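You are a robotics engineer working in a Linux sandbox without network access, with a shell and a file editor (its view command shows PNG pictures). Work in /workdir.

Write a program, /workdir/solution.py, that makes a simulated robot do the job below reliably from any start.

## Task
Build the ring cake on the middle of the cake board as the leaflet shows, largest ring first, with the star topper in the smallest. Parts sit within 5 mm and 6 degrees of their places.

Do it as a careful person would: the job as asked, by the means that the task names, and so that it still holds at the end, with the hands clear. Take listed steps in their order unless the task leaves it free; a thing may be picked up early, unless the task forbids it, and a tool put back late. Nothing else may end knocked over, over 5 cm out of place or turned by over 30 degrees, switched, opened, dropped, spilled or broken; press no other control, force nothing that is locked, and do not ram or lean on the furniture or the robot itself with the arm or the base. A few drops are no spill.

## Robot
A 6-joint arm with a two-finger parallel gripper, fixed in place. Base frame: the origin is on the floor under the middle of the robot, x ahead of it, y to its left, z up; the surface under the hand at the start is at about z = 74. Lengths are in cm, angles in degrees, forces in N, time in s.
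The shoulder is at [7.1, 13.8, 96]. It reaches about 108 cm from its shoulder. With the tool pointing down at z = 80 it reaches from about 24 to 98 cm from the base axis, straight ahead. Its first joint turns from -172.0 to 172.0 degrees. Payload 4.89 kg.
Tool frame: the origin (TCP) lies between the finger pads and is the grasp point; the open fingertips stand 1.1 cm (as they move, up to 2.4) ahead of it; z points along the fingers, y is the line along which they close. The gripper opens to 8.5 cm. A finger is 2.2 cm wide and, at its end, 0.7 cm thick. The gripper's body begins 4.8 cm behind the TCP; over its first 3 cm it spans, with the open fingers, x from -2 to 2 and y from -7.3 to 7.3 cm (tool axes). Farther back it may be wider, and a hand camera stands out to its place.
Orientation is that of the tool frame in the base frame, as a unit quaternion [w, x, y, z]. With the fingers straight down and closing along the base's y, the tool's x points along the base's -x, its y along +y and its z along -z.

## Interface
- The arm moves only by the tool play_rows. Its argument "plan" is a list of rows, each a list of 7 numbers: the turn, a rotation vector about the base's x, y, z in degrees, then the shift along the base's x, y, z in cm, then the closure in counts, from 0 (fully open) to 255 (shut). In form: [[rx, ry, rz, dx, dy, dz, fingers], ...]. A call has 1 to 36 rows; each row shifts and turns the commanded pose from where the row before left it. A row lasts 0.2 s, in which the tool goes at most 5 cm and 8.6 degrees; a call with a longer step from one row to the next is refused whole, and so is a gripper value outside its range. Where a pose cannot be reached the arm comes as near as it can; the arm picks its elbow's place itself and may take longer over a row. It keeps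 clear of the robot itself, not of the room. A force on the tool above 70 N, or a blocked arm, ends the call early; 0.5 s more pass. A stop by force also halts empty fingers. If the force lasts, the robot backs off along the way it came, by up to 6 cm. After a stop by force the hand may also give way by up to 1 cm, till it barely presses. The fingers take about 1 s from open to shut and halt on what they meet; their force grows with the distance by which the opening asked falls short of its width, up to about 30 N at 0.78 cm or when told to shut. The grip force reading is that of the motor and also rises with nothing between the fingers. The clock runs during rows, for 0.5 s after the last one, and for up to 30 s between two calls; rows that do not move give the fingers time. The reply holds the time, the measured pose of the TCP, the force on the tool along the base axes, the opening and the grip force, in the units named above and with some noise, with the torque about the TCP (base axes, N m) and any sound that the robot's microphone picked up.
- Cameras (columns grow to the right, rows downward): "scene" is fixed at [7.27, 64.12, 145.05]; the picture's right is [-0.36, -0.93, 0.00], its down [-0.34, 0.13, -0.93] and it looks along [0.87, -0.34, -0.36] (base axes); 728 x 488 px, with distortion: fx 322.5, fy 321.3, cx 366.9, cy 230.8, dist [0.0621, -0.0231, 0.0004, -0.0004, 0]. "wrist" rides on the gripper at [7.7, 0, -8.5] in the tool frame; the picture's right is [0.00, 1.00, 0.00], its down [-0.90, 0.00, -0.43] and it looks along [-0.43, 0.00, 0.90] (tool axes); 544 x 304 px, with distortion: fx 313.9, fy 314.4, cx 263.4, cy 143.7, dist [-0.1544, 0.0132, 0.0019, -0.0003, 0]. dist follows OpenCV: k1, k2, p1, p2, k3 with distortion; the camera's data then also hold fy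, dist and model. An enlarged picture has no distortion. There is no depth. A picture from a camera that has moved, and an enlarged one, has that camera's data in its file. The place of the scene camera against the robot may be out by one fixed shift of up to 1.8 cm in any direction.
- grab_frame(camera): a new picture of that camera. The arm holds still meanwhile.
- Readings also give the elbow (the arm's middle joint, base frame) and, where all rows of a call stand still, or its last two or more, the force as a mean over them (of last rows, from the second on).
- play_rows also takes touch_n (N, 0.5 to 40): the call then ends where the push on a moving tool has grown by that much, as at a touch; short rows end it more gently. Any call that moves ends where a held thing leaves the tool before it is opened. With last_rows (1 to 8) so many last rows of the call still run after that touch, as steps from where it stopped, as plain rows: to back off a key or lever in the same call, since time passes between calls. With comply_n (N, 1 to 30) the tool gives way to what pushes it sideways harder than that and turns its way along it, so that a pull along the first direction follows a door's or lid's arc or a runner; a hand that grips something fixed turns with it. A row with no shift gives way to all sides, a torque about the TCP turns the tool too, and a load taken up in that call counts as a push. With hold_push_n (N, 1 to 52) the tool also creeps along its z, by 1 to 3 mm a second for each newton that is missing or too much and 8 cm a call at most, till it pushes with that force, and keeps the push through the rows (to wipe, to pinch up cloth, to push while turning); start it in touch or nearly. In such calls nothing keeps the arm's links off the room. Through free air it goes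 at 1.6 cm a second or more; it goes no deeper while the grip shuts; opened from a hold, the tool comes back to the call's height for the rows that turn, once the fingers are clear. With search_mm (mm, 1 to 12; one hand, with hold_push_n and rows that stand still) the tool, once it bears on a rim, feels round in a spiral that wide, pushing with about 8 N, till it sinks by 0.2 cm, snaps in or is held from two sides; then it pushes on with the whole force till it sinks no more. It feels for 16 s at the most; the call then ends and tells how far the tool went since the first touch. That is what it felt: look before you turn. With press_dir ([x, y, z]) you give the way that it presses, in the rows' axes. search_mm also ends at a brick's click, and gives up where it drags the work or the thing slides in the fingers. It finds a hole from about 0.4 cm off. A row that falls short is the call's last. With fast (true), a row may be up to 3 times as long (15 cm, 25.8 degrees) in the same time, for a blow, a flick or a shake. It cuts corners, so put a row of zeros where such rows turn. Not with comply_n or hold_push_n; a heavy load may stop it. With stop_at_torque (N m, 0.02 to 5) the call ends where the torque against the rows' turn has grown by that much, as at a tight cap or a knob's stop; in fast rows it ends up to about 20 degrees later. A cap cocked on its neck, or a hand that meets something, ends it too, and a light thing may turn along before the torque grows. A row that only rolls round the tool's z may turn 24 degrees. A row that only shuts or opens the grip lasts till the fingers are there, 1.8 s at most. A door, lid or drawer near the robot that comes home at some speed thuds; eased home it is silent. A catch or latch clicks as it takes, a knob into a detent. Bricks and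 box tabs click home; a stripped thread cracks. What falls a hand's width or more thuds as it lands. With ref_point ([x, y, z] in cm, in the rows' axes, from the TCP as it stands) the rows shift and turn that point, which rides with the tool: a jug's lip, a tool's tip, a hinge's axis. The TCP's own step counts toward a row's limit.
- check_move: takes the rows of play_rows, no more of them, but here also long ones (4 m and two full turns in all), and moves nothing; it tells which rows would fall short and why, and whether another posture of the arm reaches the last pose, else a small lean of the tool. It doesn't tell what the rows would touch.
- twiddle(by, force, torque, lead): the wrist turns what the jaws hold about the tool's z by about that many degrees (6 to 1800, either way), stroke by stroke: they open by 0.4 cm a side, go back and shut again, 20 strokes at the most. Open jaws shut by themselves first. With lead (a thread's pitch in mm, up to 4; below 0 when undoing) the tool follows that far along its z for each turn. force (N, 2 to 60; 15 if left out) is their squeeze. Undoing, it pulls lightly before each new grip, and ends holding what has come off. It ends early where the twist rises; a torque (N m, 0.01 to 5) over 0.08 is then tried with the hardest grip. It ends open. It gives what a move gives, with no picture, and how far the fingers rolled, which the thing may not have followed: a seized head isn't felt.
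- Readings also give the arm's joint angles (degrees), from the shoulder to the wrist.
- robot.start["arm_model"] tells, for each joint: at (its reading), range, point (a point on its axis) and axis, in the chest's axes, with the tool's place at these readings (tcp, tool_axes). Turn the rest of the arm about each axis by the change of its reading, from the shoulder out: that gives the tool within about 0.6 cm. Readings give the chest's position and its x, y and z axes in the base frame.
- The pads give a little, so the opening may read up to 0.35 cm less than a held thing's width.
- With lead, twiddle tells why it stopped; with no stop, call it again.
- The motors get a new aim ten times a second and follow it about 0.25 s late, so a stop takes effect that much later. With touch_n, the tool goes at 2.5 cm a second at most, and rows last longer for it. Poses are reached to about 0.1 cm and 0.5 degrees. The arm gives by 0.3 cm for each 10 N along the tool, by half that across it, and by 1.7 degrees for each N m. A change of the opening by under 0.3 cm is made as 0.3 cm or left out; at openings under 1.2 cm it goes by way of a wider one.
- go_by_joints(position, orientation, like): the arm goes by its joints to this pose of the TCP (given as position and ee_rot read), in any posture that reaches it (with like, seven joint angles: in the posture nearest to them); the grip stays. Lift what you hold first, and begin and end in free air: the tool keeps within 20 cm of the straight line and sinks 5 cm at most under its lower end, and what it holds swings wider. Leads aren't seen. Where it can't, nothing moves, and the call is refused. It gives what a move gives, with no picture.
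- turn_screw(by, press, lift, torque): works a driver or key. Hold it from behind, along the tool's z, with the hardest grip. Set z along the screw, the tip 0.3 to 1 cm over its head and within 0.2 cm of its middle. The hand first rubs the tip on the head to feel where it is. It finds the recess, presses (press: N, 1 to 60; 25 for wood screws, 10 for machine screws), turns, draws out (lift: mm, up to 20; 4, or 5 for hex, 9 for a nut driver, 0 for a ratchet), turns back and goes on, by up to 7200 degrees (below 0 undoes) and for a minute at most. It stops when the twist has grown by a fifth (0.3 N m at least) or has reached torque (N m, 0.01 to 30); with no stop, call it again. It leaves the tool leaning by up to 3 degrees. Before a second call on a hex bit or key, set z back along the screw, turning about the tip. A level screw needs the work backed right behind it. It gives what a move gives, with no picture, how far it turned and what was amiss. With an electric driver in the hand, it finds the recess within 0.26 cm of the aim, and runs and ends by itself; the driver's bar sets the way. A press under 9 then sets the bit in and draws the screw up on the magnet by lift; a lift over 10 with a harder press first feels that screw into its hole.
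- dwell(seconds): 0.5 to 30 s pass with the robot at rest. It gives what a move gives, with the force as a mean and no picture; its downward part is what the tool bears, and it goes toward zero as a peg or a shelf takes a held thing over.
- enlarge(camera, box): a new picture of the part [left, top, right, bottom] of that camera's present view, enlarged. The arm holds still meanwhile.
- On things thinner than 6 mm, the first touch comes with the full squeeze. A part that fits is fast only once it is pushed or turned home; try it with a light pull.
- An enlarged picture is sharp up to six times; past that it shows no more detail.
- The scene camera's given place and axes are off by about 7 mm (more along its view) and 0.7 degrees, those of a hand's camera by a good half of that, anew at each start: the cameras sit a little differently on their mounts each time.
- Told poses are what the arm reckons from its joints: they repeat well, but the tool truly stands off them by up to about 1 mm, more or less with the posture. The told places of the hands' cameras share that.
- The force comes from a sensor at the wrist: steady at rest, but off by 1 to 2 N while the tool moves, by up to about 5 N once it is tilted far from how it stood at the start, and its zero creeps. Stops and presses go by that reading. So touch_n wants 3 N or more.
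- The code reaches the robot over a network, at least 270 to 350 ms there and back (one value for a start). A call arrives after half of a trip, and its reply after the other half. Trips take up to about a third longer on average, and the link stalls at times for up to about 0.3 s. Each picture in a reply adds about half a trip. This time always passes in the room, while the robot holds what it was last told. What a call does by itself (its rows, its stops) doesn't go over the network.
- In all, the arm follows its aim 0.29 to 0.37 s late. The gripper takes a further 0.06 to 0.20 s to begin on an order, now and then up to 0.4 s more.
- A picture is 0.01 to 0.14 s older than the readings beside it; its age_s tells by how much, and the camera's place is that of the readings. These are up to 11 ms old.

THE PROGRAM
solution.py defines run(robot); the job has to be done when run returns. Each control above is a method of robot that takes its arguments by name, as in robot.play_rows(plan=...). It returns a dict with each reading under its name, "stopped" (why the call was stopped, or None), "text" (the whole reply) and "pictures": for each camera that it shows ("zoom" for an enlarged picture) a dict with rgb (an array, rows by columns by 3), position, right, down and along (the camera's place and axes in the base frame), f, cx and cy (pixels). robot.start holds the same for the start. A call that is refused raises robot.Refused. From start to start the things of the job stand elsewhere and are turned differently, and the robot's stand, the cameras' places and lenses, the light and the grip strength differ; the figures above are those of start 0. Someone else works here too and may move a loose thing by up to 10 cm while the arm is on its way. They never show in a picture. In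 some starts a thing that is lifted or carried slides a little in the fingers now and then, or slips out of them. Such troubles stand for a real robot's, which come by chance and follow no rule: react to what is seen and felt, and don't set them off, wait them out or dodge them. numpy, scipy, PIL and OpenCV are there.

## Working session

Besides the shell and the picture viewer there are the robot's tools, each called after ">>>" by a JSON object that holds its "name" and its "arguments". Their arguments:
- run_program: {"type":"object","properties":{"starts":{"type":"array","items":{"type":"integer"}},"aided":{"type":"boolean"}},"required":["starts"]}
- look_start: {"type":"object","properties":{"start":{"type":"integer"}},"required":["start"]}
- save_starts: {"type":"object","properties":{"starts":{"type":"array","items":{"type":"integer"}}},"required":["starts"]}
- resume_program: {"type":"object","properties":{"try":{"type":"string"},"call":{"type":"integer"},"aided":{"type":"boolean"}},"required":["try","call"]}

Start 0 reads:
clock: 0.0
position: [50.05, 10.06, 107.09]
ee_rot: [0.0, 0.0, 1.0, 0.0]
ft_force: [0.0, 0.0, 0.0]
wrist_torque: [0.0, 0.0, 0.0]
opening: 8.51
grasp_force: 0.1
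joint angles: [-4.4, -7.3, 0.0, 107.4, 100.0, 90.0, -4.3]
elbow: [0.59, 1.1, 138.18]
chest position: [-0.01, 0.01, 96.0]
chest axes: [[1.0, 0.0, 0.0], [0.0, 1.0, 0.0], [0.0, 0.0, 1.0]]
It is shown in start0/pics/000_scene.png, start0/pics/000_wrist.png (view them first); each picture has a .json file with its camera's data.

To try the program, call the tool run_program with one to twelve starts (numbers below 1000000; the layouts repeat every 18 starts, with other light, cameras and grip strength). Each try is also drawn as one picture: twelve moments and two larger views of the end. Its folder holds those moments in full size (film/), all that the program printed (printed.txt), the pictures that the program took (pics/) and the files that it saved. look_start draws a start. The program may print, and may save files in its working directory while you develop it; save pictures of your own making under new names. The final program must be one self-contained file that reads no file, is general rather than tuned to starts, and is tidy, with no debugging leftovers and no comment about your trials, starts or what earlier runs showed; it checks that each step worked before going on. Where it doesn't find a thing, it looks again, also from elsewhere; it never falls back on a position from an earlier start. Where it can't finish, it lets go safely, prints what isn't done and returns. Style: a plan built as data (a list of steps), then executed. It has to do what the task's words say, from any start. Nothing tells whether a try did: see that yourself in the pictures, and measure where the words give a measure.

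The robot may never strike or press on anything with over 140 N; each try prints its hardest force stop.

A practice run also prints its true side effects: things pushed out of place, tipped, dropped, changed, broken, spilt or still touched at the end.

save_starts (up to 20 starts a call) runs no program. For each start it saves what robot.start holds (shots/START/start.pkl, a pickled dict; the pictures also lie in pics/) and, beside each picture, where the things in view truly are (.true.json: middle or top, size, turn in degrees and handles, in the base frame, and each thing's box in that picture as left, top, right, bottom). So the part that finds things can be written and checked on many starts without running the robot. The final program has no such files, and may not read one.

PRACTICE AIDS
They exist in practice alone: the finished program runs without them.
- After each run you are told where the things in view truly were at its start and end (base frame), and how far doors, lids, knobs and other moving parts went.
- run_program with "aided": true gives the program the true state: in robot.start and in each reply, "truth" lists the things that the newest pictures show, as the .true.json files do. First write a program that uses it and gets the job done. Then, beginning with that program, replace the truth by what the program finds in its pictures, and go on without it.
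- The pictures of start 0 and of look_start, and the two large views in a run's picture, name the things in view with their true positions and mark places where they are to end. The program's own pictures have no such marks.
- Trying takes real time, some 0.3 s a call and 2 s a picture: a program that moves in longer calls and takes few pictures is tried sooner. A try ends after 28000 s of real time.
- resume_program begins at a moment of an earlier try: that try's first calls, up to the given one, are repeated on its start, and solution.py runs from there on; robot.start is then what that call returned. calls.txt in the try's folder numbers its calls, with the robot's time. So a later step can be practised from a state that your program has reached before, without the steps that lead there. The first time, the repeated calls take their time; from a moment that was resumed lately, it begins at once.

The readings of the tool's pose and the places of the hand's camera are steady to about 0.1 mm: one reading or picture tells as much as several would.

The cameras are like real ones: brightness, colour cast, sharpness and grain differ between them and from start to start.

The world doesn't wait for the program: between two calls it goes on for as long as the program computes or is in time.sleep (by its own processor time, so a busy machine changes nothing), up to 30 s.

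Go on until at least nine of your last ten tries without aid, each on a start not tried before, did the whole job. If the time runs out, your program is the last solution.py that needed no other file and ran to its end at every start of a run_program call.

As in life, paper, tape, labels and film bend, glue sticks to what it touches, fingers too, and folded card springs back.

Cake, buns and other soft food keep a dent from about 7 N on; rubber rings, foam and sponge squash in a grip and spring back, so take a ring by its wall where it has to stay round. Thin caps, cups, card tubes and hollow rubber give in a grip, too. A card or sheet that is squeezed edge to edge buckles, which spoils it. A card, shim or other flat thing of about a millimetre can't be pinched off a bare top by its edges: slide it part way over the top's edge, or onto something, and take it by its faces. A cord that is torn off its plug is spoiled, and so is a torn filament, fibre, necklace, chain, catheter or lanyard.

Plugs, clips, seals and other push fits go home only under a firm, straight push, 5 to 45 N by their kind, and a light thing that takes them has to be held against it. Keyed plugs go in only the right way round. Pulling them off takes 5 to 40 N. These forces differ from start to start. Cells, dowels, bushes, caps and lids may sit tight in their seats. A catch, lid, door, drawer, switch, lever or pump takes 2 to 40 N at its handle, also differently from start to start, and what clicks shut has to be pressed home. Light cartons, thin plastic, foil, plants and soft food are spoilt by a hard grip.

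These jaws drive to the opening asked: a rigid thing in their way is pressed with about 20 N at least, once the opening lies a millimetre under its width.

```bash
cd /workdir; ls -laR . | head -50; cat start0/pics/*.json; nproc; free -g; python3 -V; python3 -c "import cv2,scipy,numpy;print(cv2.__version__,scipy.__version__,numpy.__version__)"
```

```text
.:
total 16
drwxr-xr-x  4 agent agent 4096 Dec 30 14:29 .
drwxr-xr-x 22 root  root  4096 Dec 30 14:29 ..
drwxr-xr-x  2 agent agent 4096 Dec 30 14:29 pics
drwxr-xr-x  3 agent agent 4096 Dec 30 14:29 start0

./pics:
total 8
drwxr-xr-x 2 agent agent 4096 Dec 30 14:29 .
drwxr-xr-x 4 agent agent 4096 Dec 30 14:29 ..

./start0:
total 12
drwxr-xr-x 3 agent agent 4096 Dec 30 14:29 .
drwxr-xr-x 4 agent agent 4096 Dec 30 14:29 ..
drwxr-xr-x 2 agent agent 4096 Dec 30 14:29 pics

./start0/pics:
total 700
drwxr-xr-x 2 agent agent   4096 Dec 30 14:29 .
drwxr-xr-x 3 agent agent   4096 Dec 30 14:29 ..
-rw-r--r-- 1 agent agent    274 Jan  1  1970 000_scene.json
-rw-r--r-- 1 agent agent 493192 Jan  1  1970 000_scene.png
-rw-r--r-- 1 agent agent    272 Jan  1  1970 000_wrist.json
-rw-r--r-- 1 agent agent 204309 Jan  1  1970 000_wrist.png
{"position": [7.27, 64.12, 145.05], "right": [-0.3597, -0.9331, 0.0], "down": [-0.3383, 0.1304, -0.932], "along": [0.8696, -0.3352, -0.3626], "f": 322.5, "cx": 366.9, "cy": 230.8, "fy": 321.3, "dist": [0.0621, -0.0231, 0.0004, -0.0004, 0], "model": "radial", "age_s": 0.027}{"position": [42.45, 10.12, 115.58], "right": [0.0008, 1.0, -0.0001], "down": [0.9033, -0.0007, 0.429], "along": [0.429, -0.0005, -0.9033], "f": 313.9, "cx": 263.4, "cy": 143.7, "fy": 314.4, "dist": [-0.1544, 0.0132, 0.0019, -0.0003, 0], "model": "radial", "age_s": 0.041}2
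               total        used        free      shared  buff/cache   available
Mem:               3           0           3           0           0           3
Swap:              0           0           0
Python 3.13.15
4.12.0 1.16.1 2.3.5
```

View /workdir/start0/pics/000_scene.png

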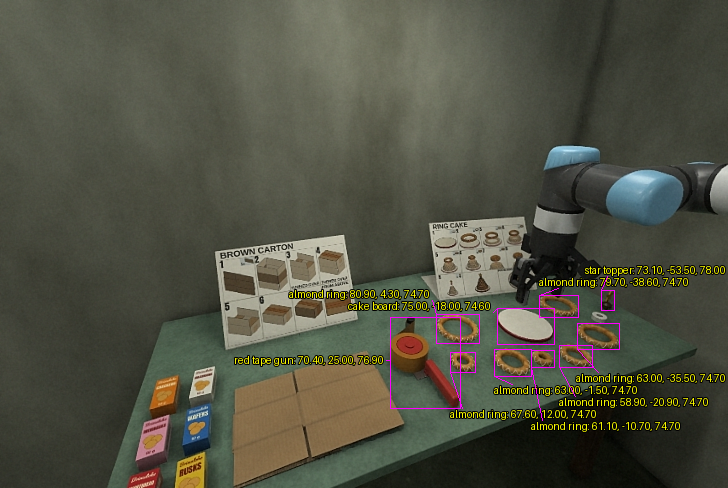

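View /workdir/start0/pics/000_wrist.png

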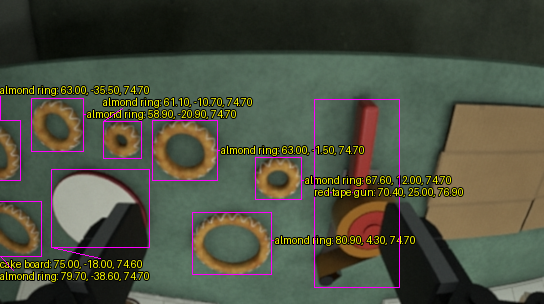

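>>> {"name": "save_starts", "arguments": {"starts": [0,1,2,3,4,5,6,7,8,9,10,11,12,13,14,15,16,17]}}

```text
shots/0: start.pkl, pics/000_scene.true.json, pics/000_wrist.true.json
shots/1: start.pkl, pics/000_scene.true.json, pics/000_wrist.true.json
shots/2: start.pkl, pics/000_scene.true.json, pics/000_wrist.true.json
shots/3: start.pkl, pics/000_scene.true.json, pics/000_wrist.true.json
shots/4: start.pkl, pics/000_scene.true.json, pics/000_wrist.true.json
shots/5: start.pkl, pics/000_scene.true.json, pics/000_wrist.true.json
shots/6: start.pkl, pics/000_scene.true.json, pics/000_wrist.true.json
shots/7: start.pkl, pics/000_scene.true.json, pics/000_wrist.true.json
shots/8: start.pkl, pics/000_scene.true.json, pics/000_wrist.true.json
shots/9: start.pkl, pics/000_scene.true.json, pics/000_wrist.true.json
shots/10: start.pkl, pics/000_scene.true.json, pics/000_wrist.true.json
shots/11: start.pkl, pics/000_scene.true.json, pics/000_wrist.true.json
shots/12: start.pkl, pics/000_scene.true.json, pics/000_wrist.true.json
shots/13: start.pkl, pics/000_scene.true.json, pics/000_wrist.true.json
shots/14: start.pkl, pics/000_scene.true.json, pics/000_wrist.true.json
shots/15: start.pkl, pics/000_scene.true.json, pics/000_wrist.true.json
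shots/16: start.pkl, pics/000_scene.true.json, pics/000_wrist.true.json
shots/17: start.pkl, pics/000_scene.true.json, pics/000_wrist.true.json
```

>>> {"name": "look_start", "arguments": {"start": 1}}

```text
clock: 0.0
position: [50.28, -9.12, 101.66]
ee_rot: [0.002, 0.001, 1.0, -0.001]
ft_force: [0.0, 0.0, 0.0]
wrist_torque: [0.0, 0.0, 0.0]
opening: 8.51
grasp_force: 0.0
joint angles: [-28.9, -5.5, 0.0, 114.1, 108.8, 90.0, -28.8]
elbow: [2.8, 2.58, 138.3]
chest position: [0.01, -0.01, 96.0]
chest axes: [[1.0, 0.0, 0.0], [0.0, 1.0, 0.0], [0.0, 0.0, 1.0]]
pictures: runs/002_start1/pics/000_scene.png, runs/002_start1/pics/000_wrist.png
```

```bash
cd /workdir; ls -R shots/0 runs; cat shots/0/pics/000_scene.true.json; echo; cat shots/0/pics/000_wrist.true.json; python3 -c "
import pickle
s=pickle.load(open('shots/0/start.pkl','rb'))
for k,v in s.items():
    if k=='pictures':
        for c,p in v.items(): print(c,{a:(b if a!='rgb' else b.shape) for a,b in p.items()})
    else: print(k,v)
"
```

```text
runs:
002_start1

runs/002_start1:
pics

runs/002_start1/pics:
000_scene.json
000_scene.png
000_wrist.json
000_wrist.png

shots/0:
pics
start.pkl

shots/0/pics:
000_scene.json
000_scene.png
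000_scene.true.json
000_wrist.json
000_wrist.png
000_wrist.true.json
{"time_s": 0.0, "things": [{"name": "cake board", "centre": [75.0, -18.0, 74.6], "size": [17.0, 17.0, 1.2], "yaw": -90.0, "tilt": 0, "foot_top_z": [74.0, 75.2], "box": [497, 308, 554, 344]}, {"name": "almond ring", "centre": [80.9, 4.3, 74.7], "size": [13.2, 13.2, 1.5], "yaw": -9.0, "tilt": 0, "foot_top_z": [74.0, 75.5], "box": [436, 314, 479, 343]}, {"name": "almond ring", "centre": [79.7, -38.6, 74.7], "size": [11.9, 11.9, 1.5], "yaw": 17.0, "tilt": 0, "foot_top_z": [74.0, 75.5], "box": [539, 295, 578, 317]}, {"name": "almond ring", "centre": [63.0, -35.5, 74.7], "size": [10.6, 10.6, 1.5], "yaw": 62.0, "tilt": 0, "foot_top_z": [74.0, 75.5], "box": [577, 323, 619, 349]}, {"name": "almond ring", "centre": [63.0, -1.5, 74.7], "size": [9.3, 9.3, 1.5], "yaw": 93.0, "tilt": 0, "foot_top_z": [74.0, 75.5], "box": [494, 349, 531, 376]}, {"name": "almond ring", "centre": [58.9, -20.9, 74.7], "size": [8.0, 8.0, 1.5], "yaw": 109.0, "tilt": 0, "foot_top_z": [74.0, 75.5], "box": [559, 345, 592, 367]}, {"name": "almond ring", "centre": [67.6, 12.0, 74.7], "size": [6.7, 6.7, 1.5], "yaw": 166.0, "tilt": 0, "foot_top_z": [74.0, 75.5], "box": [450, 352, 475, 372]}, {"name": "almond ring", "centre": [61.1, -10.7, 74.7], "size": [5.4, 5.4, 1.5], "yaw": -176.0, "tilt": 0, "foot_top_z": [74.0, 75.5], "box": [531, 350, 554, 367]}, {"name": "star topper", "centre": [73.1, -53.5, 78.0], "size": [4.6, 3.2, 8.0], "yaw": 98.0, "tilt": 0, "foot_top_z": [74.0, 82.0], "box": [601, 290, 614, 310]}, {"name": "red tape gun", "centre": [70.4, 25.0, 76.9], "size": [30.7, 12.5, 5.8], "yaw": 0.0, "tilt": 0, "foot_top_z": [74.0, 79.8], "handles": [[61.0, 23.3, 76.9]], "box": [390, 317, 460, 408]}]}
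{"time_s": 0.0, "things": [{"name": "cake board", "centre": [75.0, -18.0, 74.6], "size": [17.0, 17.0, 1.2], "yaw": -90.0, "tilt": 0, "foot_top_z": [74.0, 75.2], "box": [51, 169, 149, 247]}, {"name": "almond ring", "centre": [80.9, 4.3, 74.7], "size": [13.2, 13.2, 1.5], "yaw": -9.0, "tilt": 0, "foot_top_z": [74.0, 75.5], "box": [192, 212, 271, 274]}, {"name": "almond ring", "centre": [79.7, -38.6, 74.7], "size": [11.9, 11.9, 1.5], "yaw": 17.0, "tilt": 0, "foot_top_z": [74.0, 75.5], "box": [-15, 201, 41, 256]}, {"name": "almond ring", "centre": [63.0, -35.5, 74.7], "size": [10.6, 10.6, 1.5], "yaw": 62.0, "tilt": 0, "foot_top_z": [74.0, 75.5], "box": [-32, 120, 20, 180]}, {"name": "almond ring", "centre": [63.0, -1.5, 74.7], "size": [9.3, 9.3, 1.5], "yaw": 93.0, "tilt": 0, "foot_top_z": [74.0, 75.5], "box": [152, 120, 217, 180]}, {"name": "almond ring", "centre": [58.9, -20.9, 74.7], "size": [8.0, 8.0, 1.5], "yaw": 109.0, "tilt": 0, "foot_top_z": [74.0, 75.5], "box": [31, 98, 83, 151]}, {"name": "almond ring", "centre": [67.6, 12.0, 74.7], "size": [6.7, 6.7, 1.5], "yaw": 166.0, "tilt": 0, "foot_top_z": [74.0, 75.5], "box": [255, 157, 301, 199]}, {"name": "almond ring", "centre": [61.1, -10.7, 74.7], "size": [5.4, 5.4, 1.5], "yaw": -176.0, "tilt": 0, "foot_top_z": [74.0, 75.5], "box": [103, 121, 141, 158]}, {"name": "star topper", "centre": [73.1, -53.5, 78.0], "size": [4.6, 3.2, 8.0], "yaw": 98.0, "tilt": 0, "foot_top_z": [74.0, 82.0]}, {"name": "red tape gun", "centre": [70.4, 25.0, 76.9], "size": [30.7, 12.5, 5.8], "yaw": 0.0, "tilt": 0, "foot_top_z": [74.0, 79.8], "handles": [[61.0, 23.3, 76.9]], "box": [314, 99, 399, 287]}]}stopped None
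text clock: 0.0
position: [50.05, 10.06, 107.09]
ee_rot: [0.0, 0.0, 1.0, 0.0]
ft_force: [0.0, 0.0, 0.0]
wrist_torque: [0.0, 0.0, 0.0]
opening: 8.51
grasp_force: 0.1
joint angles: [-4.4, -7.3, 0.0, 107.4, 100.0, 90.0, -4.3]
elbow: [0.59, 1.1, 138.18]
chest position: [-0.01, 0.01, 96.0]
chest axes: [[1.0, 0.0, 0.0], [0.0, 1.0, 0.0], [0.0, 0.0, 1.0]]
clock 0.0
position [50.05, 10.06, 107.09]
ee_rot [0.0, 0.0, 1.0, 0.0]
ft_force [0.0, 0.0, 0.0]
wrist_torque [0.0, 0.0, 0.0]
opening 8.51
grasp_force 0.1
joint angles [-4.4, -7.3, 0.0, 107.4, 100.0, 90.0, -4.3]
elbow [0.59, 1.1, 138.18]
chest position [-0.01, 0.01, 96.0]
chest axes [[1.0, 0.0, 0.0], [0.0, 1.0, 0.0], [0.0, 0.0, 1.0]]
scene {'position': array([  7.27,  64.12, 145.05]), 'right': array([-0.3597, -0.9331,  0.    ]), 'down': array([-0.3383,  0.1304, -0.932 ]), 'along': array([ 0.8696, -0.3352, -0.3626]), 'f': 322.5, 'cx': 366.9, 'cy': 230.8, 'fy': 321.3, 'dist': array([ 0.0621, -0.0231,  0.0004, -0.0004,  0.    ]), 'model': 'radial', 'age_s': 0.027, 'rgb': (488, 728, 3)}
wrist {'position': array([ 42.45,  10.12, 115.58]), 'right': array([ 8.e-04,  1.e+00, -1.e-04]), 'down': array([ 9.033e-01, -7.000e-04,  4.290e-01]), 'along': array([ 4.290e-01, -5.000e-04, -9.033e-01]), 'f': 313.9, 'cx': 263.4, 'cy': 143.7, 'fy': 314.4, 'dist': array([-0.1544,  0.0132,  0.0019, -0.0003,  0.    ]), 'model': 'radial', 'age_s': 0.041, 'rgb': (304, 544, 3)}
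arm_model {'at': [-4.38, -7.34, 0.0, 107.4, 100.02, 90.01, -4.35], 'range': [[-170.0, 170.0], [-95.0, 112.0], [0.0, 0.0], [2.0, 164.0], [-66.0, 273.0], [-170.0, 170.0], [-175.0, 175.0]], 'point': [[6.0, 0.0, 0.0], [7.05, 13.76, 0.0], [7.05, 13.76, 0.0], [0.64, 1.11, 42.15], [39.13, -1.84, 35.31], [40.1, 10.83, 35.31], [50.06, 10.06, 25.3]], 'axis': [[0.0, 0.0, 1.0], [0.0764, 0.9971, 0.0], [0.0, 0.0, 0.0], [0.0764, 0.9971, 0.0], [-0.0764, -0.9971, 0.0], [-0.9971, 0.0764, 0.0007], [-0.0007, -0.0001, -1.0]], 'slides': [False, False, False, False, False, False, False], 'tcp': [50.05, 10.06, 11.1], 'tool_axes': [[-1.0, 0.0006, 0.0007], [0.0006, 1.0, -0.0001], [-0.0007, -0.0001, -1.0]]}
```

View /workdir/runs/002_start1/pics/000_scene.png

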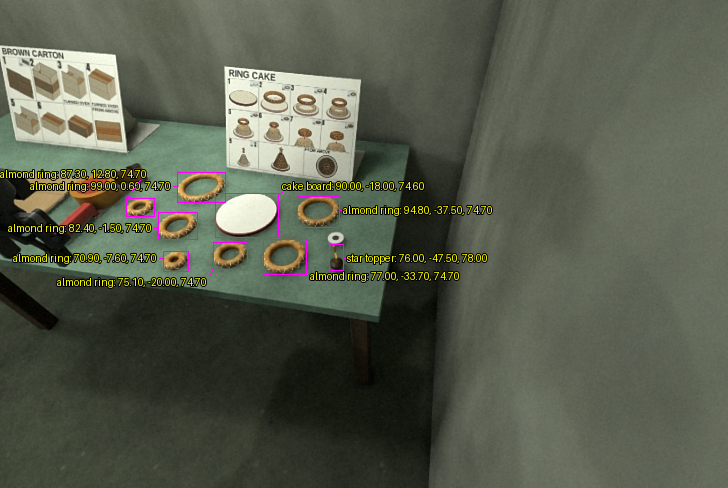

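View /workdir/runs/002_start1/pics/000_wrist.png

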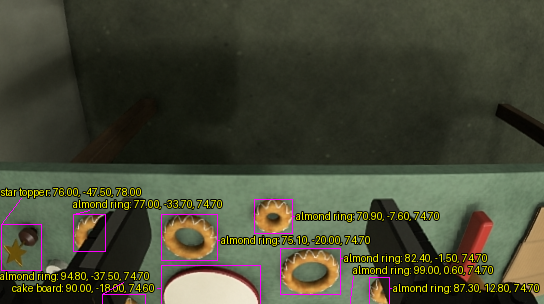

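```bash
cd /workdir; cat > overview.py <<'E'
import pickle,json,numpy as np,cv2
ims=[]
for i in range(18):
    s=pickle.load(open(f'shots/{i}/start.pkl','rb'))
    t=json.load(open(f'shots/{i}/pics/000_scene.true.json'))['things']
    print(i,'tcp',s['position'],'scene',s['pictures']['scene']['position'],s['pictures']['scene']['rgb'].shape,s['pictures']['scene']['f'],'wrist',s['pictures']['wrist']['rgb'].shape,s['pictures']['wrist']['f'],s['pictures']['wrist']['position'],s['pictures']['wrist']['along'], s['chest position'])
    for th in t: print('    ',th['name'],th['centre'],th['size'],th['yaw'],th['tilt'])
    im=s['pictures']['scene']['rgb'].copy(); cv2.putText(im,str(i),(10,30),0,1,(255,255,0),2)
    ims.append(im)
for k in range(3):
    a=ims[k*6:k*6+6]
    a=[cv2.resize(x,(728,488)) for x in a]
    g=np.vstack([np.hstack(a[j*2:j*2+2]) for j in range(3)])
    cv2.imwrite(f'/workdir/pics/ov{k}.png',g[...,::-1])
E
python3 overview.py
```

```text
0 tcp [50.05, 10.06, 107.09] scene [  7.27  64.12 145.05] (488, 728, 3) 322.5 wrist (304, 544, 3) 313.9 [ 42.45  10.12 115.58] [ 4.290e-01 -5.000e-04 -9.033e-01] [-0.01, 0.01, 96.0]
     cake board [75.0, -18.0, 74.6] [17.0, 17.0, 1.2] -90.0 0
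     almond ring [80.9, 4.3, 74.7] [13.2, 13.2, 1.5] -9.0 0
     almond ring [79.7, -38.6, 74.7] [11.9, 11.9, 1.5] 17.0 0
     almond ring [63.0, -35.5, 74.7] [10.6, 10.6, 1.5] 62.0 0
     almond ring [63.0, -1.5, 74.7] [9.3, 9.3, 1.5] 93.0 0
     almond ring [58.9, -20.9, 74.7] [8.0, 8.0, 1.5] 109.0 0
     almond ring [67.6, 12.0, 74.7] [6.7, 6.7, 1.5] 166.0 0
     almond ring [61.1, -10.7, 74.7] [5.4, 5.4, 1.5] -176.0 0
     star topper [73.1, -53.5, 78.0] [4.6, 3.2, 8.0] 98.0 0
     red tape gun [70.4, 25.0, 76.9] [30.7, 12.5, 5.8] 0.0 0
1 tcp [50.28, -9.12, 101.66] scene [ 23.76 -64.67 144.14] (488, 728, 3) 352.8 wrist (304, 544, 3) 313.9 [ 42.63  -9.14 110.09] [ 0.4332 -0.0011 -0.9013] [0.01, -0.01, 96.0]
     cake board [90.0, -18.0, 74.6] [17.0, 17.0, 1.2] -90.0 0
     almond ring [99.0, 0.6, 74.7] [13.2, 13.2, 1.5] 176.0 0
     almond ring [94.8, -37.5, 74.7] [11.9, 11.9, 1.5] 29.0 0
     almond ring [77.0, -33.7, 74.7] [10.6, 10.6, 1.5] 94.0 0
     almond ring [82.4, -1.5, 74.7] [9.3, 9.3, 1.5] 96.0 0
     almond ring [75.1, -20.0, 74.7] [8.0, 8.0, 1.5] 96.0 0
     almond ring [87.3, 12.8, 74.7] [6.7, 6.7, 1.5] 6.0 0
     almond ring [70.9, -7.6, 74.7] [5.4, 5.4, 1.5] -166.0 0
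     star topper [76.0, -47.5, 78.0] [4.6, 3.2, 8.0] -157.0 0
2 tcp [44.85, -37.62, 98.61] scene [ 40.83  47.97 128.63] (488, 728, 3) 331.6 wrist (304, 544, 3) 313.9 [ 37.21 -37.63 107.08] [ 0.43   -0.001  -0.9028] [0.0, 0.01, 95.99]
     cake board [85.0, -13.0, 74.6] [17.0, 17.0, 1.2] -90.0 0
     almond ring [92.8, 6.7, 74.7] [13.2, 13.2, 1.5] -9.0 0
     almond ring [90.2, -35.8, 74.7] [11.9, 11.9, 1.5] 3.0 0
     almond ring [73.0, -30.5, 74.7] [10.6, 10.6, 1.5] 62.0 0
     almond ring [76.4, 4.7, 74.7] [9.3, 9.3, 1.5] 114.0 0
     almond ring [68.0, -16.0, 74.7] [8.0, 8.0, 1.5] 124.0 0
     almond ring [71.5, 17.4, 74.7] [6.7, 6.7, 1.5] -88.0 0
     almond ring [65.2, -3.8, 74.7] [5.4, 5.4, 1.5] 177.0 0
     star topper [78.5, -47.5, 78.0] [4.6, 3.2, 8.0] 168.0 0
     topper rest [79.5, -40.2, 74.8] [4.2, 4.2, 1.6] 0.0 0
3 tcp [30.97, -41.19, 105.53] scene [  5.86 -64.01 127.79] (488, 728, 3) 264.6 wrist (304, 544, 3) 313.9 [ 23.35 -41.24 113.99] [ 4.295e-01  9.000e-04 -9.030e-01] [-0.01, -0.0, 96.0]
     cake board [40.3, -58.7, 74.6] [17.0, 17.0, 1.2] -135.0 0
     almond ring [61.4, -50.3, 74.7] [13.2, 13.2, 1.5] -50.0 0
     almond ring [31.5, -80.0, 74.7] [11.9, 11.9, 1.5] -28.0 0
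     almond ring [19.0, -62.2, 74.7] [10.6, 10.6, 1.5] 23.0 0
     almond ring [44.8, -38.8, 74.7] [9.3, 9.3, 1.5] 51.0 0
     almond ring [26.2, -48.8, 74.7] [8.0, 8.0, 1.5] 79.0 0
     almond ring [53.5, -32.0, 74.7] [6.7, 6.7, 1.5] 53.0 0
     almond ring [32.4, -37.5, 74.7] [5.4, 5.4, 1.5] 139.0 0
     star topper [9.8, -77.7, 78.0] [4.6, 3.2, 8.0] 178.0 0
4 tcp [44.53, -7.3, 100.9] scene [ 40.93  62.98 128.67] (488, 728, 3) 309.2 wrist (304, 544, 3) 313.9 [ 36.9   -7.34 109.35] [ 4.319e-01 -2.000e-04 -9.019e-01] [-0.01, 0.0, 95.99]
     cake board [70.0, -8.0, 74.6] [17.0, 17.0, 1.2] -90.0 0
     almond ring [73.5, 12.7, 74.7] [13.2, 13.2, 1.5] -7.0 0
     almond ring [74.1, -27.7, 74.7] [11.9, 11.9, 1.5] 33.0 0
     almond ring [58.0, -25.5, 74.7] [10.6, 10.6, 1.5] 62.0 0
     almond ring [58.5, 10.6, 74.7] [9.3, 9.3, 1.5] 93.0 0
     almond ring [53.0, -11.0, 74.7] [8.0, 8.0, 1.5] 124.0 0
     almond ring [60.0, 22.2, 74.7] [6.7, 6.7, 1.5] -172.0 0
     almond ring [55.4, 0.2, 74.7] [5.4, 5.4, 1.5] -144.0 0
     star topper [67.1, -41.9, 78.0] [4.6, 3.2, 8.0] -161.0 0
     topper rest [64.5, -35.2, 74.8] [4.2, 4.2, 1.6] 0.0 0
5 tcp [50.15, -15.42, 106.83] scene [ 41.49 -49.02 128.09] (488, 728, 3) 387.3 wrist (304, 544, 3) 313.9 [ 42.41 -15.38 115.27] [ 0.4323 -0.0014 -0.9018] [0.0, 0.01, 96.0]
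     cake board [75.0, -18.0, 74.6] [17.0, 17.0, 1.2] -90.0 0
     almond ring [79.4, 2.8, 74.7] [13.2, 13.2, 1.5] -8.0 0
     almond ring [81.2, -36.4, 74.7] [11.9, 11.9, 1.5] 40.0 0
     almond ring [63.0, -35.5, 74.7] [10.6, 10.6, 1.5] 62.0 0
     almond ring [63.0, -1.5, 74.7] [9.3, 9.3, 1.5] 93.0 0
     almond ring [58.0, -21.0, 74.7] [8.0, 8.0, 1.5] 124.0 0
     almond ring [59.2, 9.2, 74.7] [6.7, 6.7, 1.5] 136.0 0
     almond ring [57.2, -11.2, 74.7] [5.4, 5.4, 1.5] -167.0 0
     star topper [69.3, -53.0, 78.0] [4.6, 3.2, 8.0] 38.0 0
6 tcp [30.0, -39.57, 106.61] scene [ 23.06  63.09 128.62] (488, 728, 3) 316.4 wrist (304, 544, 3) 313.9 [ 22.4  -39.54 115.11] [ 4.290e-01 -3.000e-04 -9.033e-01] [0.01, 0.02, 96.01]
     cake board [79.1, -11.9, 74.6] [17.0, 17.0, 1.2] -88.0 0
     almond ring [83.8, 10.6, 74.7] [13.2, 13.2, 1.5] 1.0 0
     almond ring [83.5, -31.5, 74.7] [11.9, 11.9, 1.5] 31.0 0
     almond ring [68.0, -30.5, 74.7] [10.6, 10.6, 1.5] 62.0 0
     almond ring [65.4, 4.9, 74.7] [9.3, 9.3, 1.5] 89.0 0
     almond ring [63.0, -16.0, 74.7] [8.0, 8.0, 1.5] 124.0 0
     almond ring [65.0, 16.0, 74.7] [6.7, 6.7, 1.5] 88.0 0
     almond ring [65.5, -5.4, 74.7] [5.4, 5.4, 1.5] -161.0 0
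     star topper [66.2, -45.6, 78.0] [4.6, 3.2, 8.0] -71.0 0
7 tcp [31.62, -48.42, 104.8] scene [ 39.68  47.64 128.91] (488, 728, 3) 290.8 wrist (304, 544, 3) 313.9 [ 23.96 -48.39 113.28] [ 0.4302  0.001  -0.9027] [-0.0, 0.0, 96.02]
     cake board [79.1, -17.2, 74.6] [17.0, 17.0, 1.2] -97.0 0
     almond ring [79.9, 1.0, 74.7] [13.2, 13.2, 1.5] 6.0 0
     almond ring [80.5, -37.3, 74.7] [11.9, 11.9, 1.5] 24.0 0
     almond ring [59.2, -38.5, 74.7] [10.6, 10.6, 1.5] 56.0 0
     almond ring [63.0, -1.5, 74.7] [9.3, 9.3, 1.5] 93.0 0
     almond ring [60.8, -21.6, 74.7] [8.0, 8.0, 1.5] 125.0 0
     almond ring [60.0, 10.4, 74.7] [6.7, 6.7, 1.5] 159.0 0
     almond ring [57.0, -11.5, 74.7] [5.4, 5.4, 1.5] -174.0 0
     star topper [67.3, -52.6, 78.0] [4.6, 3.2, 8.0] -97.0 0
8 tcp [36.38, -45.45, 100.52] scene [ 40.52  47.66 128.95] (488, 728, 3) 357.0 wrist (304, 544, 3) 313.9 [ 28.75 -45.41 109.  ] [ 0.4302  0.001  -0.9027] [0.0, -0.0, 96.0]
     cake board [77.9, -22.2, 74.6] [17.0, 17.0, 1.2] -86.0 0
     almond ring [79.7, -4.7, 74.7] [13.2, 13.2, 1.5] 0.0 0
     almond ring [82.0, -43.1, 74.7] [11.9, 11.9, 1.5] -8.0 0
     almond ring [63.0, -40.5, 74.7] [10.6, 10.6, 1.5] 62.0 0
     almond ring [59.5, -7.1, 74.7] [9.3, 9.3, 1.5] 92.0 0
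     almond ring [58.0, -26.0, 74.7] [8.0, 8.0, 1.5] 124.0 0
     almond ring [61.8, 5.0, 74.7] [6.7, 6.7, 1.5] 139.0 0
     almond ring [54.9, -16.4, 74.7] [5.4, 5.4, 1.5] -178.0 0
     star topper [62.3, -58.2, 78.0] [4.6, 3.2, 8.0] -94.0 0
     topper rest [69.5, -50.2, 74.8] [4.2, 4.2, 1.6] 0.0 0
9 tcp [56.01, 0.14, 103.08] scene [  6.78  63.84 128.48] (488, 728, 3) 342.2 wrist (304, 544, 3) 313.9 [ 48.4    0.21 111.52] [ 0.4311  0.0011 -0.9023] [0.0, 0.02, 95.99]
     cake board [80.4, -12.5, 74.6] [17.0, 17.0, 1.2] -91.0 0
     almond ring [87.8, 6.1, 74.7] [13.2, 13.2, 1.5] -18.0 0
     almond ring [83.6, -32.0, 74.7] [11.9, 11.9, 1.5] 30.0 0
     almond ring [66.2, -30.8, 74.7] [10.6, 10.6, 1.5] 86.0 0
     almond ring [68.0, 3.5, 74.7] [9.3, 9.3, 1.5] 93.0 0
     almond ring [64.4, -16.7, 74.7] [8.0, 8.0, 1.5] 122.0 0
     almond ring [63.7, 14.6, 74.7] [6.7, 6.7, 1.5] 137.0 0
     almond ring [66.5, -6.2, 74.7] [5.4, 5.4, 1.5] -166.0 0
     star topper [77.4, -48.9, 78.0] [4.6, 3.2, 8.0] 59.0 0
10 tcp [-9.73, -76.96, 106.65] scene [  5.7  -65.06 143.53] (488, 728, 3) 264.6 wrist (304, 544, 3) 313.9 [-17.35 -76.96 115.12] [ 4.291e-01  2.000e-04 -9.033e-01] [0.0, -0.0, 95.99]
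     cake board [40.3, -65.7, 74.6] [17.0, 17.0, 1.2] -135.0 0
     almond ring [61.0, -53.4, 74.7] [13.2, 13.2, 1.5] -39.0 0
     almond ring [29.6, -81.5, 74.7] [11.9, 11.9, 1.5] -21.0 0
     almond ring [18.0, -67.1, 74.7] [10.6, 10.6, 1.5] 29.0 0
     almond ring [40.2, -42.5, 74.7] [9.3, 9.3, 1.5] 50.0 0
     almond ring [26.2, -55.9, 74.7] [8.0, 8.0, 1.5] 79.0 0
     almond ring [51.7, -36.0, 74.7] [6.7, 6.7, 1.5] -76.0 0
     almond ring [34.6, -50.8, 74.7] [5.4, 5.4, 1.5] 133.0 0
     star topper [15.4, -89.0, 78.0] [4.6, 3.2, 8.0] 49.0 0
     topper rest [17.2, -81.1, 74.8] [4.2, 4.2, 1.6] -45.0 0
11 tcp [60.54, -13.05, 104.95] scene [ 38.84  48.34 144.33] (488, 728, 3) 288.0 wrist (304, 544, 3) 313.9 [ 52.93 -13.06 113.41] [ 4.304e-01 -7.000e-04 -9.026e-01] [0.0, -0.01, 96.0]
     cake board [40.3, -51.6, 74.6] [17.0, 17.0, 1.2] -135.0 0
     almond ring [56.9, -41.6, 74.7] [13.2, 13.2, 1.5] -43.0 0
     almond ring [33.1, -73.8, 74.7] [11.9, 11.9, 1.5] 8.0 0
     almond ring [21.3, -56.0, 74.7] [10.6, 10.6, 1.5] 32.0 0
     almond ring [42.9, -31.5, 74.7] [9.3, 9.3, 1.5] 45.0 0
     almond ring [26.2, -41.7, 74.7] [8.0, 8.0, 1.5] 79.0 0
     almond ring [50.6, -22.5, 74.7] [6.7, 6.7, 1.5] 122.0 0
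     almond ring [34.6, -36.6, 74.7] [5.4, 5.4, 1.5] 141.0 0
     star topper [23.5, -82.2, 78.0] [4.6, 3.2, 8.0] -3.0 0
     red tape gun [67.5, -17.9, 76.9] [30.7, 12.5, 5.8] -45.0 0Traceback (most recent call last):
  File "/workdir/overview.py", line 7, in <module>
    for th in t: print('    ',th['name'],th['centre'],th['size'],th['yaw'],th['tilt'])
                                                      ~~^^^^^^^^
KeyError: 'size'
```

```bash
cd /workdir; sed -i "s/print('    ',th\['name'\],th\['centre'\],th\['size'\],th\['yaw'\],th\['tilt'\])/(i>=11) and print('    ',th['name'],th.get('centre'),th.get('size'),th.get('yaw'))/; s/^    print(i,'tcp'/    (i>=11) and print(i,'tcp'/" overview.py; python3 overview.py
```

```text
11 tcp [60.54, -13.05, 104.95] scene [ 38.84  48.34 144.33] (488, 728, 3) 288.0 wrist (304, 544, 3) 313.9 [ 52.93 -13.06 113.41] [ 4.304e-01 -7.000e-04 -9.026e-01] [0.0, -0.01, 96.0]
     cake board [40.3, -51.6, 74.6] [17.0, 17.0, 1.2] -135.0
     almond ring [56.9, -41.6, 74.7] [13.2, 13.2, 1.5] -43.0
     almond ring [33.1, -73.8, 74.7] [11.9, 11.9, 1.5] 8.0
     almond ring [21.3, -56.0, 74.7] [10.6, 10.6, 1.5] 32.0
     almond ring [42.9, -31.5, 74.7] [9.3, 9.3, 1.5] 45.0
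     almond ring [26.2, -41.7, 74.7] [8.0, 8.0, 1.5] 79.0
     almond ring [50.6, -22.5, 74.7] [6.7, 6.7, 1.5] 122.0
     almond ring [34.6, -36.6, 74.7] [5.4, 5.4, 1.5] 141.0
     star topper [23.5, -82.2, 78.0] [4.6, 3.2, 8.0] -3.0
     red tape gun [67.5, -17.9, 76.9] [30.7, 12.5, 5.8] -45.0
     brown carton right bottom flap [73.4, 3.0, 74.4] None None
     brown carton right wall [79.2, -2.8, 74.4] None None
     brown carton back bottom flap [75.6, 5.8, 75.1] None None
     brown carton back wall [81.7, -0.3, 75.1] None None
     brown carton right top flap [85.0, -8.6, 74.4] None None
     brown carton back top flap [87.8, -6.4, 75.1] None None
12 tcp [56.07, -0.25, 105.28] scene [  6.94 -48.51 129.12] (488, 728, 3) 353.9 wrist (304, 544, 3) 313.9 [ 48.41  -0.22 113.73] [ 0.4307  0.0011 -0.9025] [0.0, 0.01, 96.01]
     cake board [82.3, -16.9, 74.6] [17.0, 17.0, 1.2] -90.0
     almond ring [86.9, 5.3, 74.7] [13.2, 13.2, 1.5] 1.0
     almond ring [85.9, -39.6, 74.7] [11.9, 11.9, 1.5] 24.0
     almond ring [64.9, -35.0, 74.7] [10.6, 10.6, 1.5] 71.0
     almond ring [66.6, -2.5, 74.7] [9.3, 9.3, 1.5] 0.0
     almond ring [63.0, -21.0, 74.7] [8.0, 8.0, 1.5] 124.0
     almond ring [70.8, 11.8, 74.7] [6.7, 6.7, 1.5] 153.0
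     almond ring [62.0, -11.5, 74.7] [5.4, 5.4, 1.5] -174.0
     star topper [66.0, -48.4, 78.0] [4.6, 3.2, 8.0] 133.0
     red tape gun [75.4, 25.0, 76.9] [30.7, 12.5, 5.8] 0.0
13 tcp [54.14, 14.45, 101.15] scene [ 40.45 -48.42 128.02] (488, 728, 3) 292.1 wrist (304, 544, 3) 313.9 [ 46.42  14.49 109.63] [ 0.4277  0.002  -0.9039] [-0.01, 0.0, 96.02]
     cake board [71.4, -12.4, 74.6] [17.0, 17.0, 1.2] -96.0
     almond ring [74.5, 8.0, 74.7] [13.2, 13.2, 1.5] -7.0
     almond ring [75.7, -35.4, 74.7] [11.9, 11.9, 1.5] 45.0
     almond ring [58.0, -30.5, 74.7] [10.6, 10.6, 1.5] 62.0
     almond ring [60.7, 3.7, 74.7] [9.3, 9.3, 1.5] 89.0
     almond ring [53.0, -16.0, 74.7] [8.0, 8.0, 1.5] 124.0
     almond ring [60.3, 16.8, 74.7] [6.7, 6.7, 1.5] 76.0
     almond ring [49.4, -6.4, 74.7] [5.4, 5.4, 1.5] -174.0
     star topper [50.5, -44.0, 78.0] [4.6, 3.2, 8.0] -74.0
     red tape gun [65.4, 30.0, 76.9] [30.7, 12.5, 5.8] 0.0
     brown carton right bottom flap [54.8, 49.0, 74.4] None None
     brown carton right wall [63.0, 49.0, 74.4] None None
14 tcp [35.3, -46.48, 98.11] scene [ 23.08  63.26 128.38] (488, 728, 3) 371.8 wrist (304, 544, 3) 313.9 [ 27.63 -46.46 106.57] [ 4.300e-01 -4.000e-04 -9.029e-01] [-0.0, 0.01, 96.02]
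     cake board [71.1, -7.4, 74.6] [17.0, 17.0, 1.2] -84.0
     almond ring [75.3, 11.7, 74.7] [13.2, 13.2, 1.5] 3.0
     almond ring [73.5, -26.5, 74.7] [11.9, 11.9, 1.5] 31.0
     almond ring [58.0, -25.5, 74.7] [10.6, 10.6, 1.5] 62.0
     almond ring [58.0, 8.5, 74.7] [9.3, 9.3, 1.5] 93.0
     almond ring [54.4, -11.0, 74.7] [8.0, 8.0, 1.5] 125.0
     almond ring [52.6, 17.3, 74.7] [6.7, 6.7, 1.5] 176.0
     almond ring [53.0, -1.2, 74.7] [5.4, 5.4, 1.5] -173.0
     star topper [62.8, -43.9, 78.0] [4.6, 3.2, 8.0] 120.0
     topper rest [64.5, -35.2, 74.8] [4.2, 4.2, 1.6] 0.0
15 tcp [59.54, -8.0, 105.22] scene [  7.01  63.38 129.56] (488, 728, 3) 314.6 wrist (304, 544, 3) 313.9 [ 51.89  -7.96 113.65] [ 4.315e-01 -1.000e-04 -9.021e-01] [-0.0, -0.01, 95.99]
     cake board [85.1, -11.6, 74.6] [17.0, 17.0, 1.2] -91.0
     almond ring [89.9, 7.8, 74.7] [13.2, 13.2, 1.5] -9.0
     almond ring [90.4, -31.9, 74.7] [11.9, 11.9, 1.5] 43.0
     almond ring [70.9, -32.1, 74.7] [10.6, 10.6, 1.5] 83.0
     almond ring [73.0, 3.5, 74.7] [9.3, 9.3, 1.5] 93.0
     almond ring [67.8, -17.9, 74.7] [8.0, 8.0, 1.5] 119.0
     almond ring [76.2, 13.8, 74.7] [6.7, 6.7, 1.5] 167.0
     almond ring [69.0, -7.5, 74.7] [5.4, 5.4, 1.5] 174.0
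     star topper [77.6, -46.0, 78.0] [4.6, 3.2, 8.0] 7.0
16 tcp [29.32, -33.88, 100.73] scene [ 40.71  63.51 143.97] (488, 728, 3) 293.2 wrist (304, 544, 3) 313.9 [ 21.6  -33.86 109.2 ] [ 4.302e-01  1.000e-04 -9.027e-01] [0.0, -0.01, 96.02]
     cake board [70.7, -12.3, 74.6] [17.0, 17.0, 1.2] -90.0
     almond ring [75.6, 7.8, 74.7] [13.2, 13.2, 1.5] 6.0
     almond ring [73.5, -31.4, 74.7] [11.9, 11.9, 1.5] 24.0
     almond ring [58.0, -30.5, 74.7] [10.6, 10.6, 1.5] 62.0
     almond ring [61.8, 2.9, 74.7] [9.3, 9.3, 1.5] 86.0
     almond ring [53.0, -16.0, 74.7] [8.0, 8.0, 1.5] 124.0
     almond ring [59.6, 17.3, 74.7] [6.7, 6.7, 1.5] 147.0
     almond ring [50.6, -1.4, 74.7] [5.4, 5.4, 1.5] -153.0
     star topper [68.5, -47.4, 78.0] [4.6, 3.2, 8.0] -114.0
     topper rest [64.5, -40.2, 74.8] [4.2, 4.2, 1.6] 0.0
17 tcp [56.07, 19.92, 108.06] scene [ 23.72 -48.71 128.56] (488, 728, 3) 389.1 wrist (304, 544, 3) 313.9 [ 48.33  19.88 116.54] [ 4.294e-01 -6.000e-04 -9.031e-01] [0.0, 0.01, 96.0]
     cake board [68.9, -7.0, 74.6] [17.0, 17.0, 1.2] -88.0
     almond ring [74.6, 12.2, 74.7] [13.2, 13.2, 1.5] 5.0
     almond ring [74.7, -26.0, 74.7] [11.9, 11.9, 1.5] 35.0
     almond ring [58.0, -25.5, 74.7] [10.6, 10.6, 1.5] 62.0
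     almond ring [53.0, 9.9, 74.7] [9.3, 9.3, 1.5] 75.0
     almond ring [53.0, -11.0, 74.7] [8.0, 8.0, 1.5] 124.0
     almond ring [58.9, 21.3, 74.7] [6.7, 6.7, 1.5] 16.0
     almond ring [54.4, -1.2, 74.7] [5.4, 5.4, 1.5] -169.0
     star topper [72.0, -44.1, 78.0] [4.6, 3.2, 8.0] -143.0
     red tape gun [65.4, 35.0, 76.9] [30.7, 12.5, 5.8] 0.0
```

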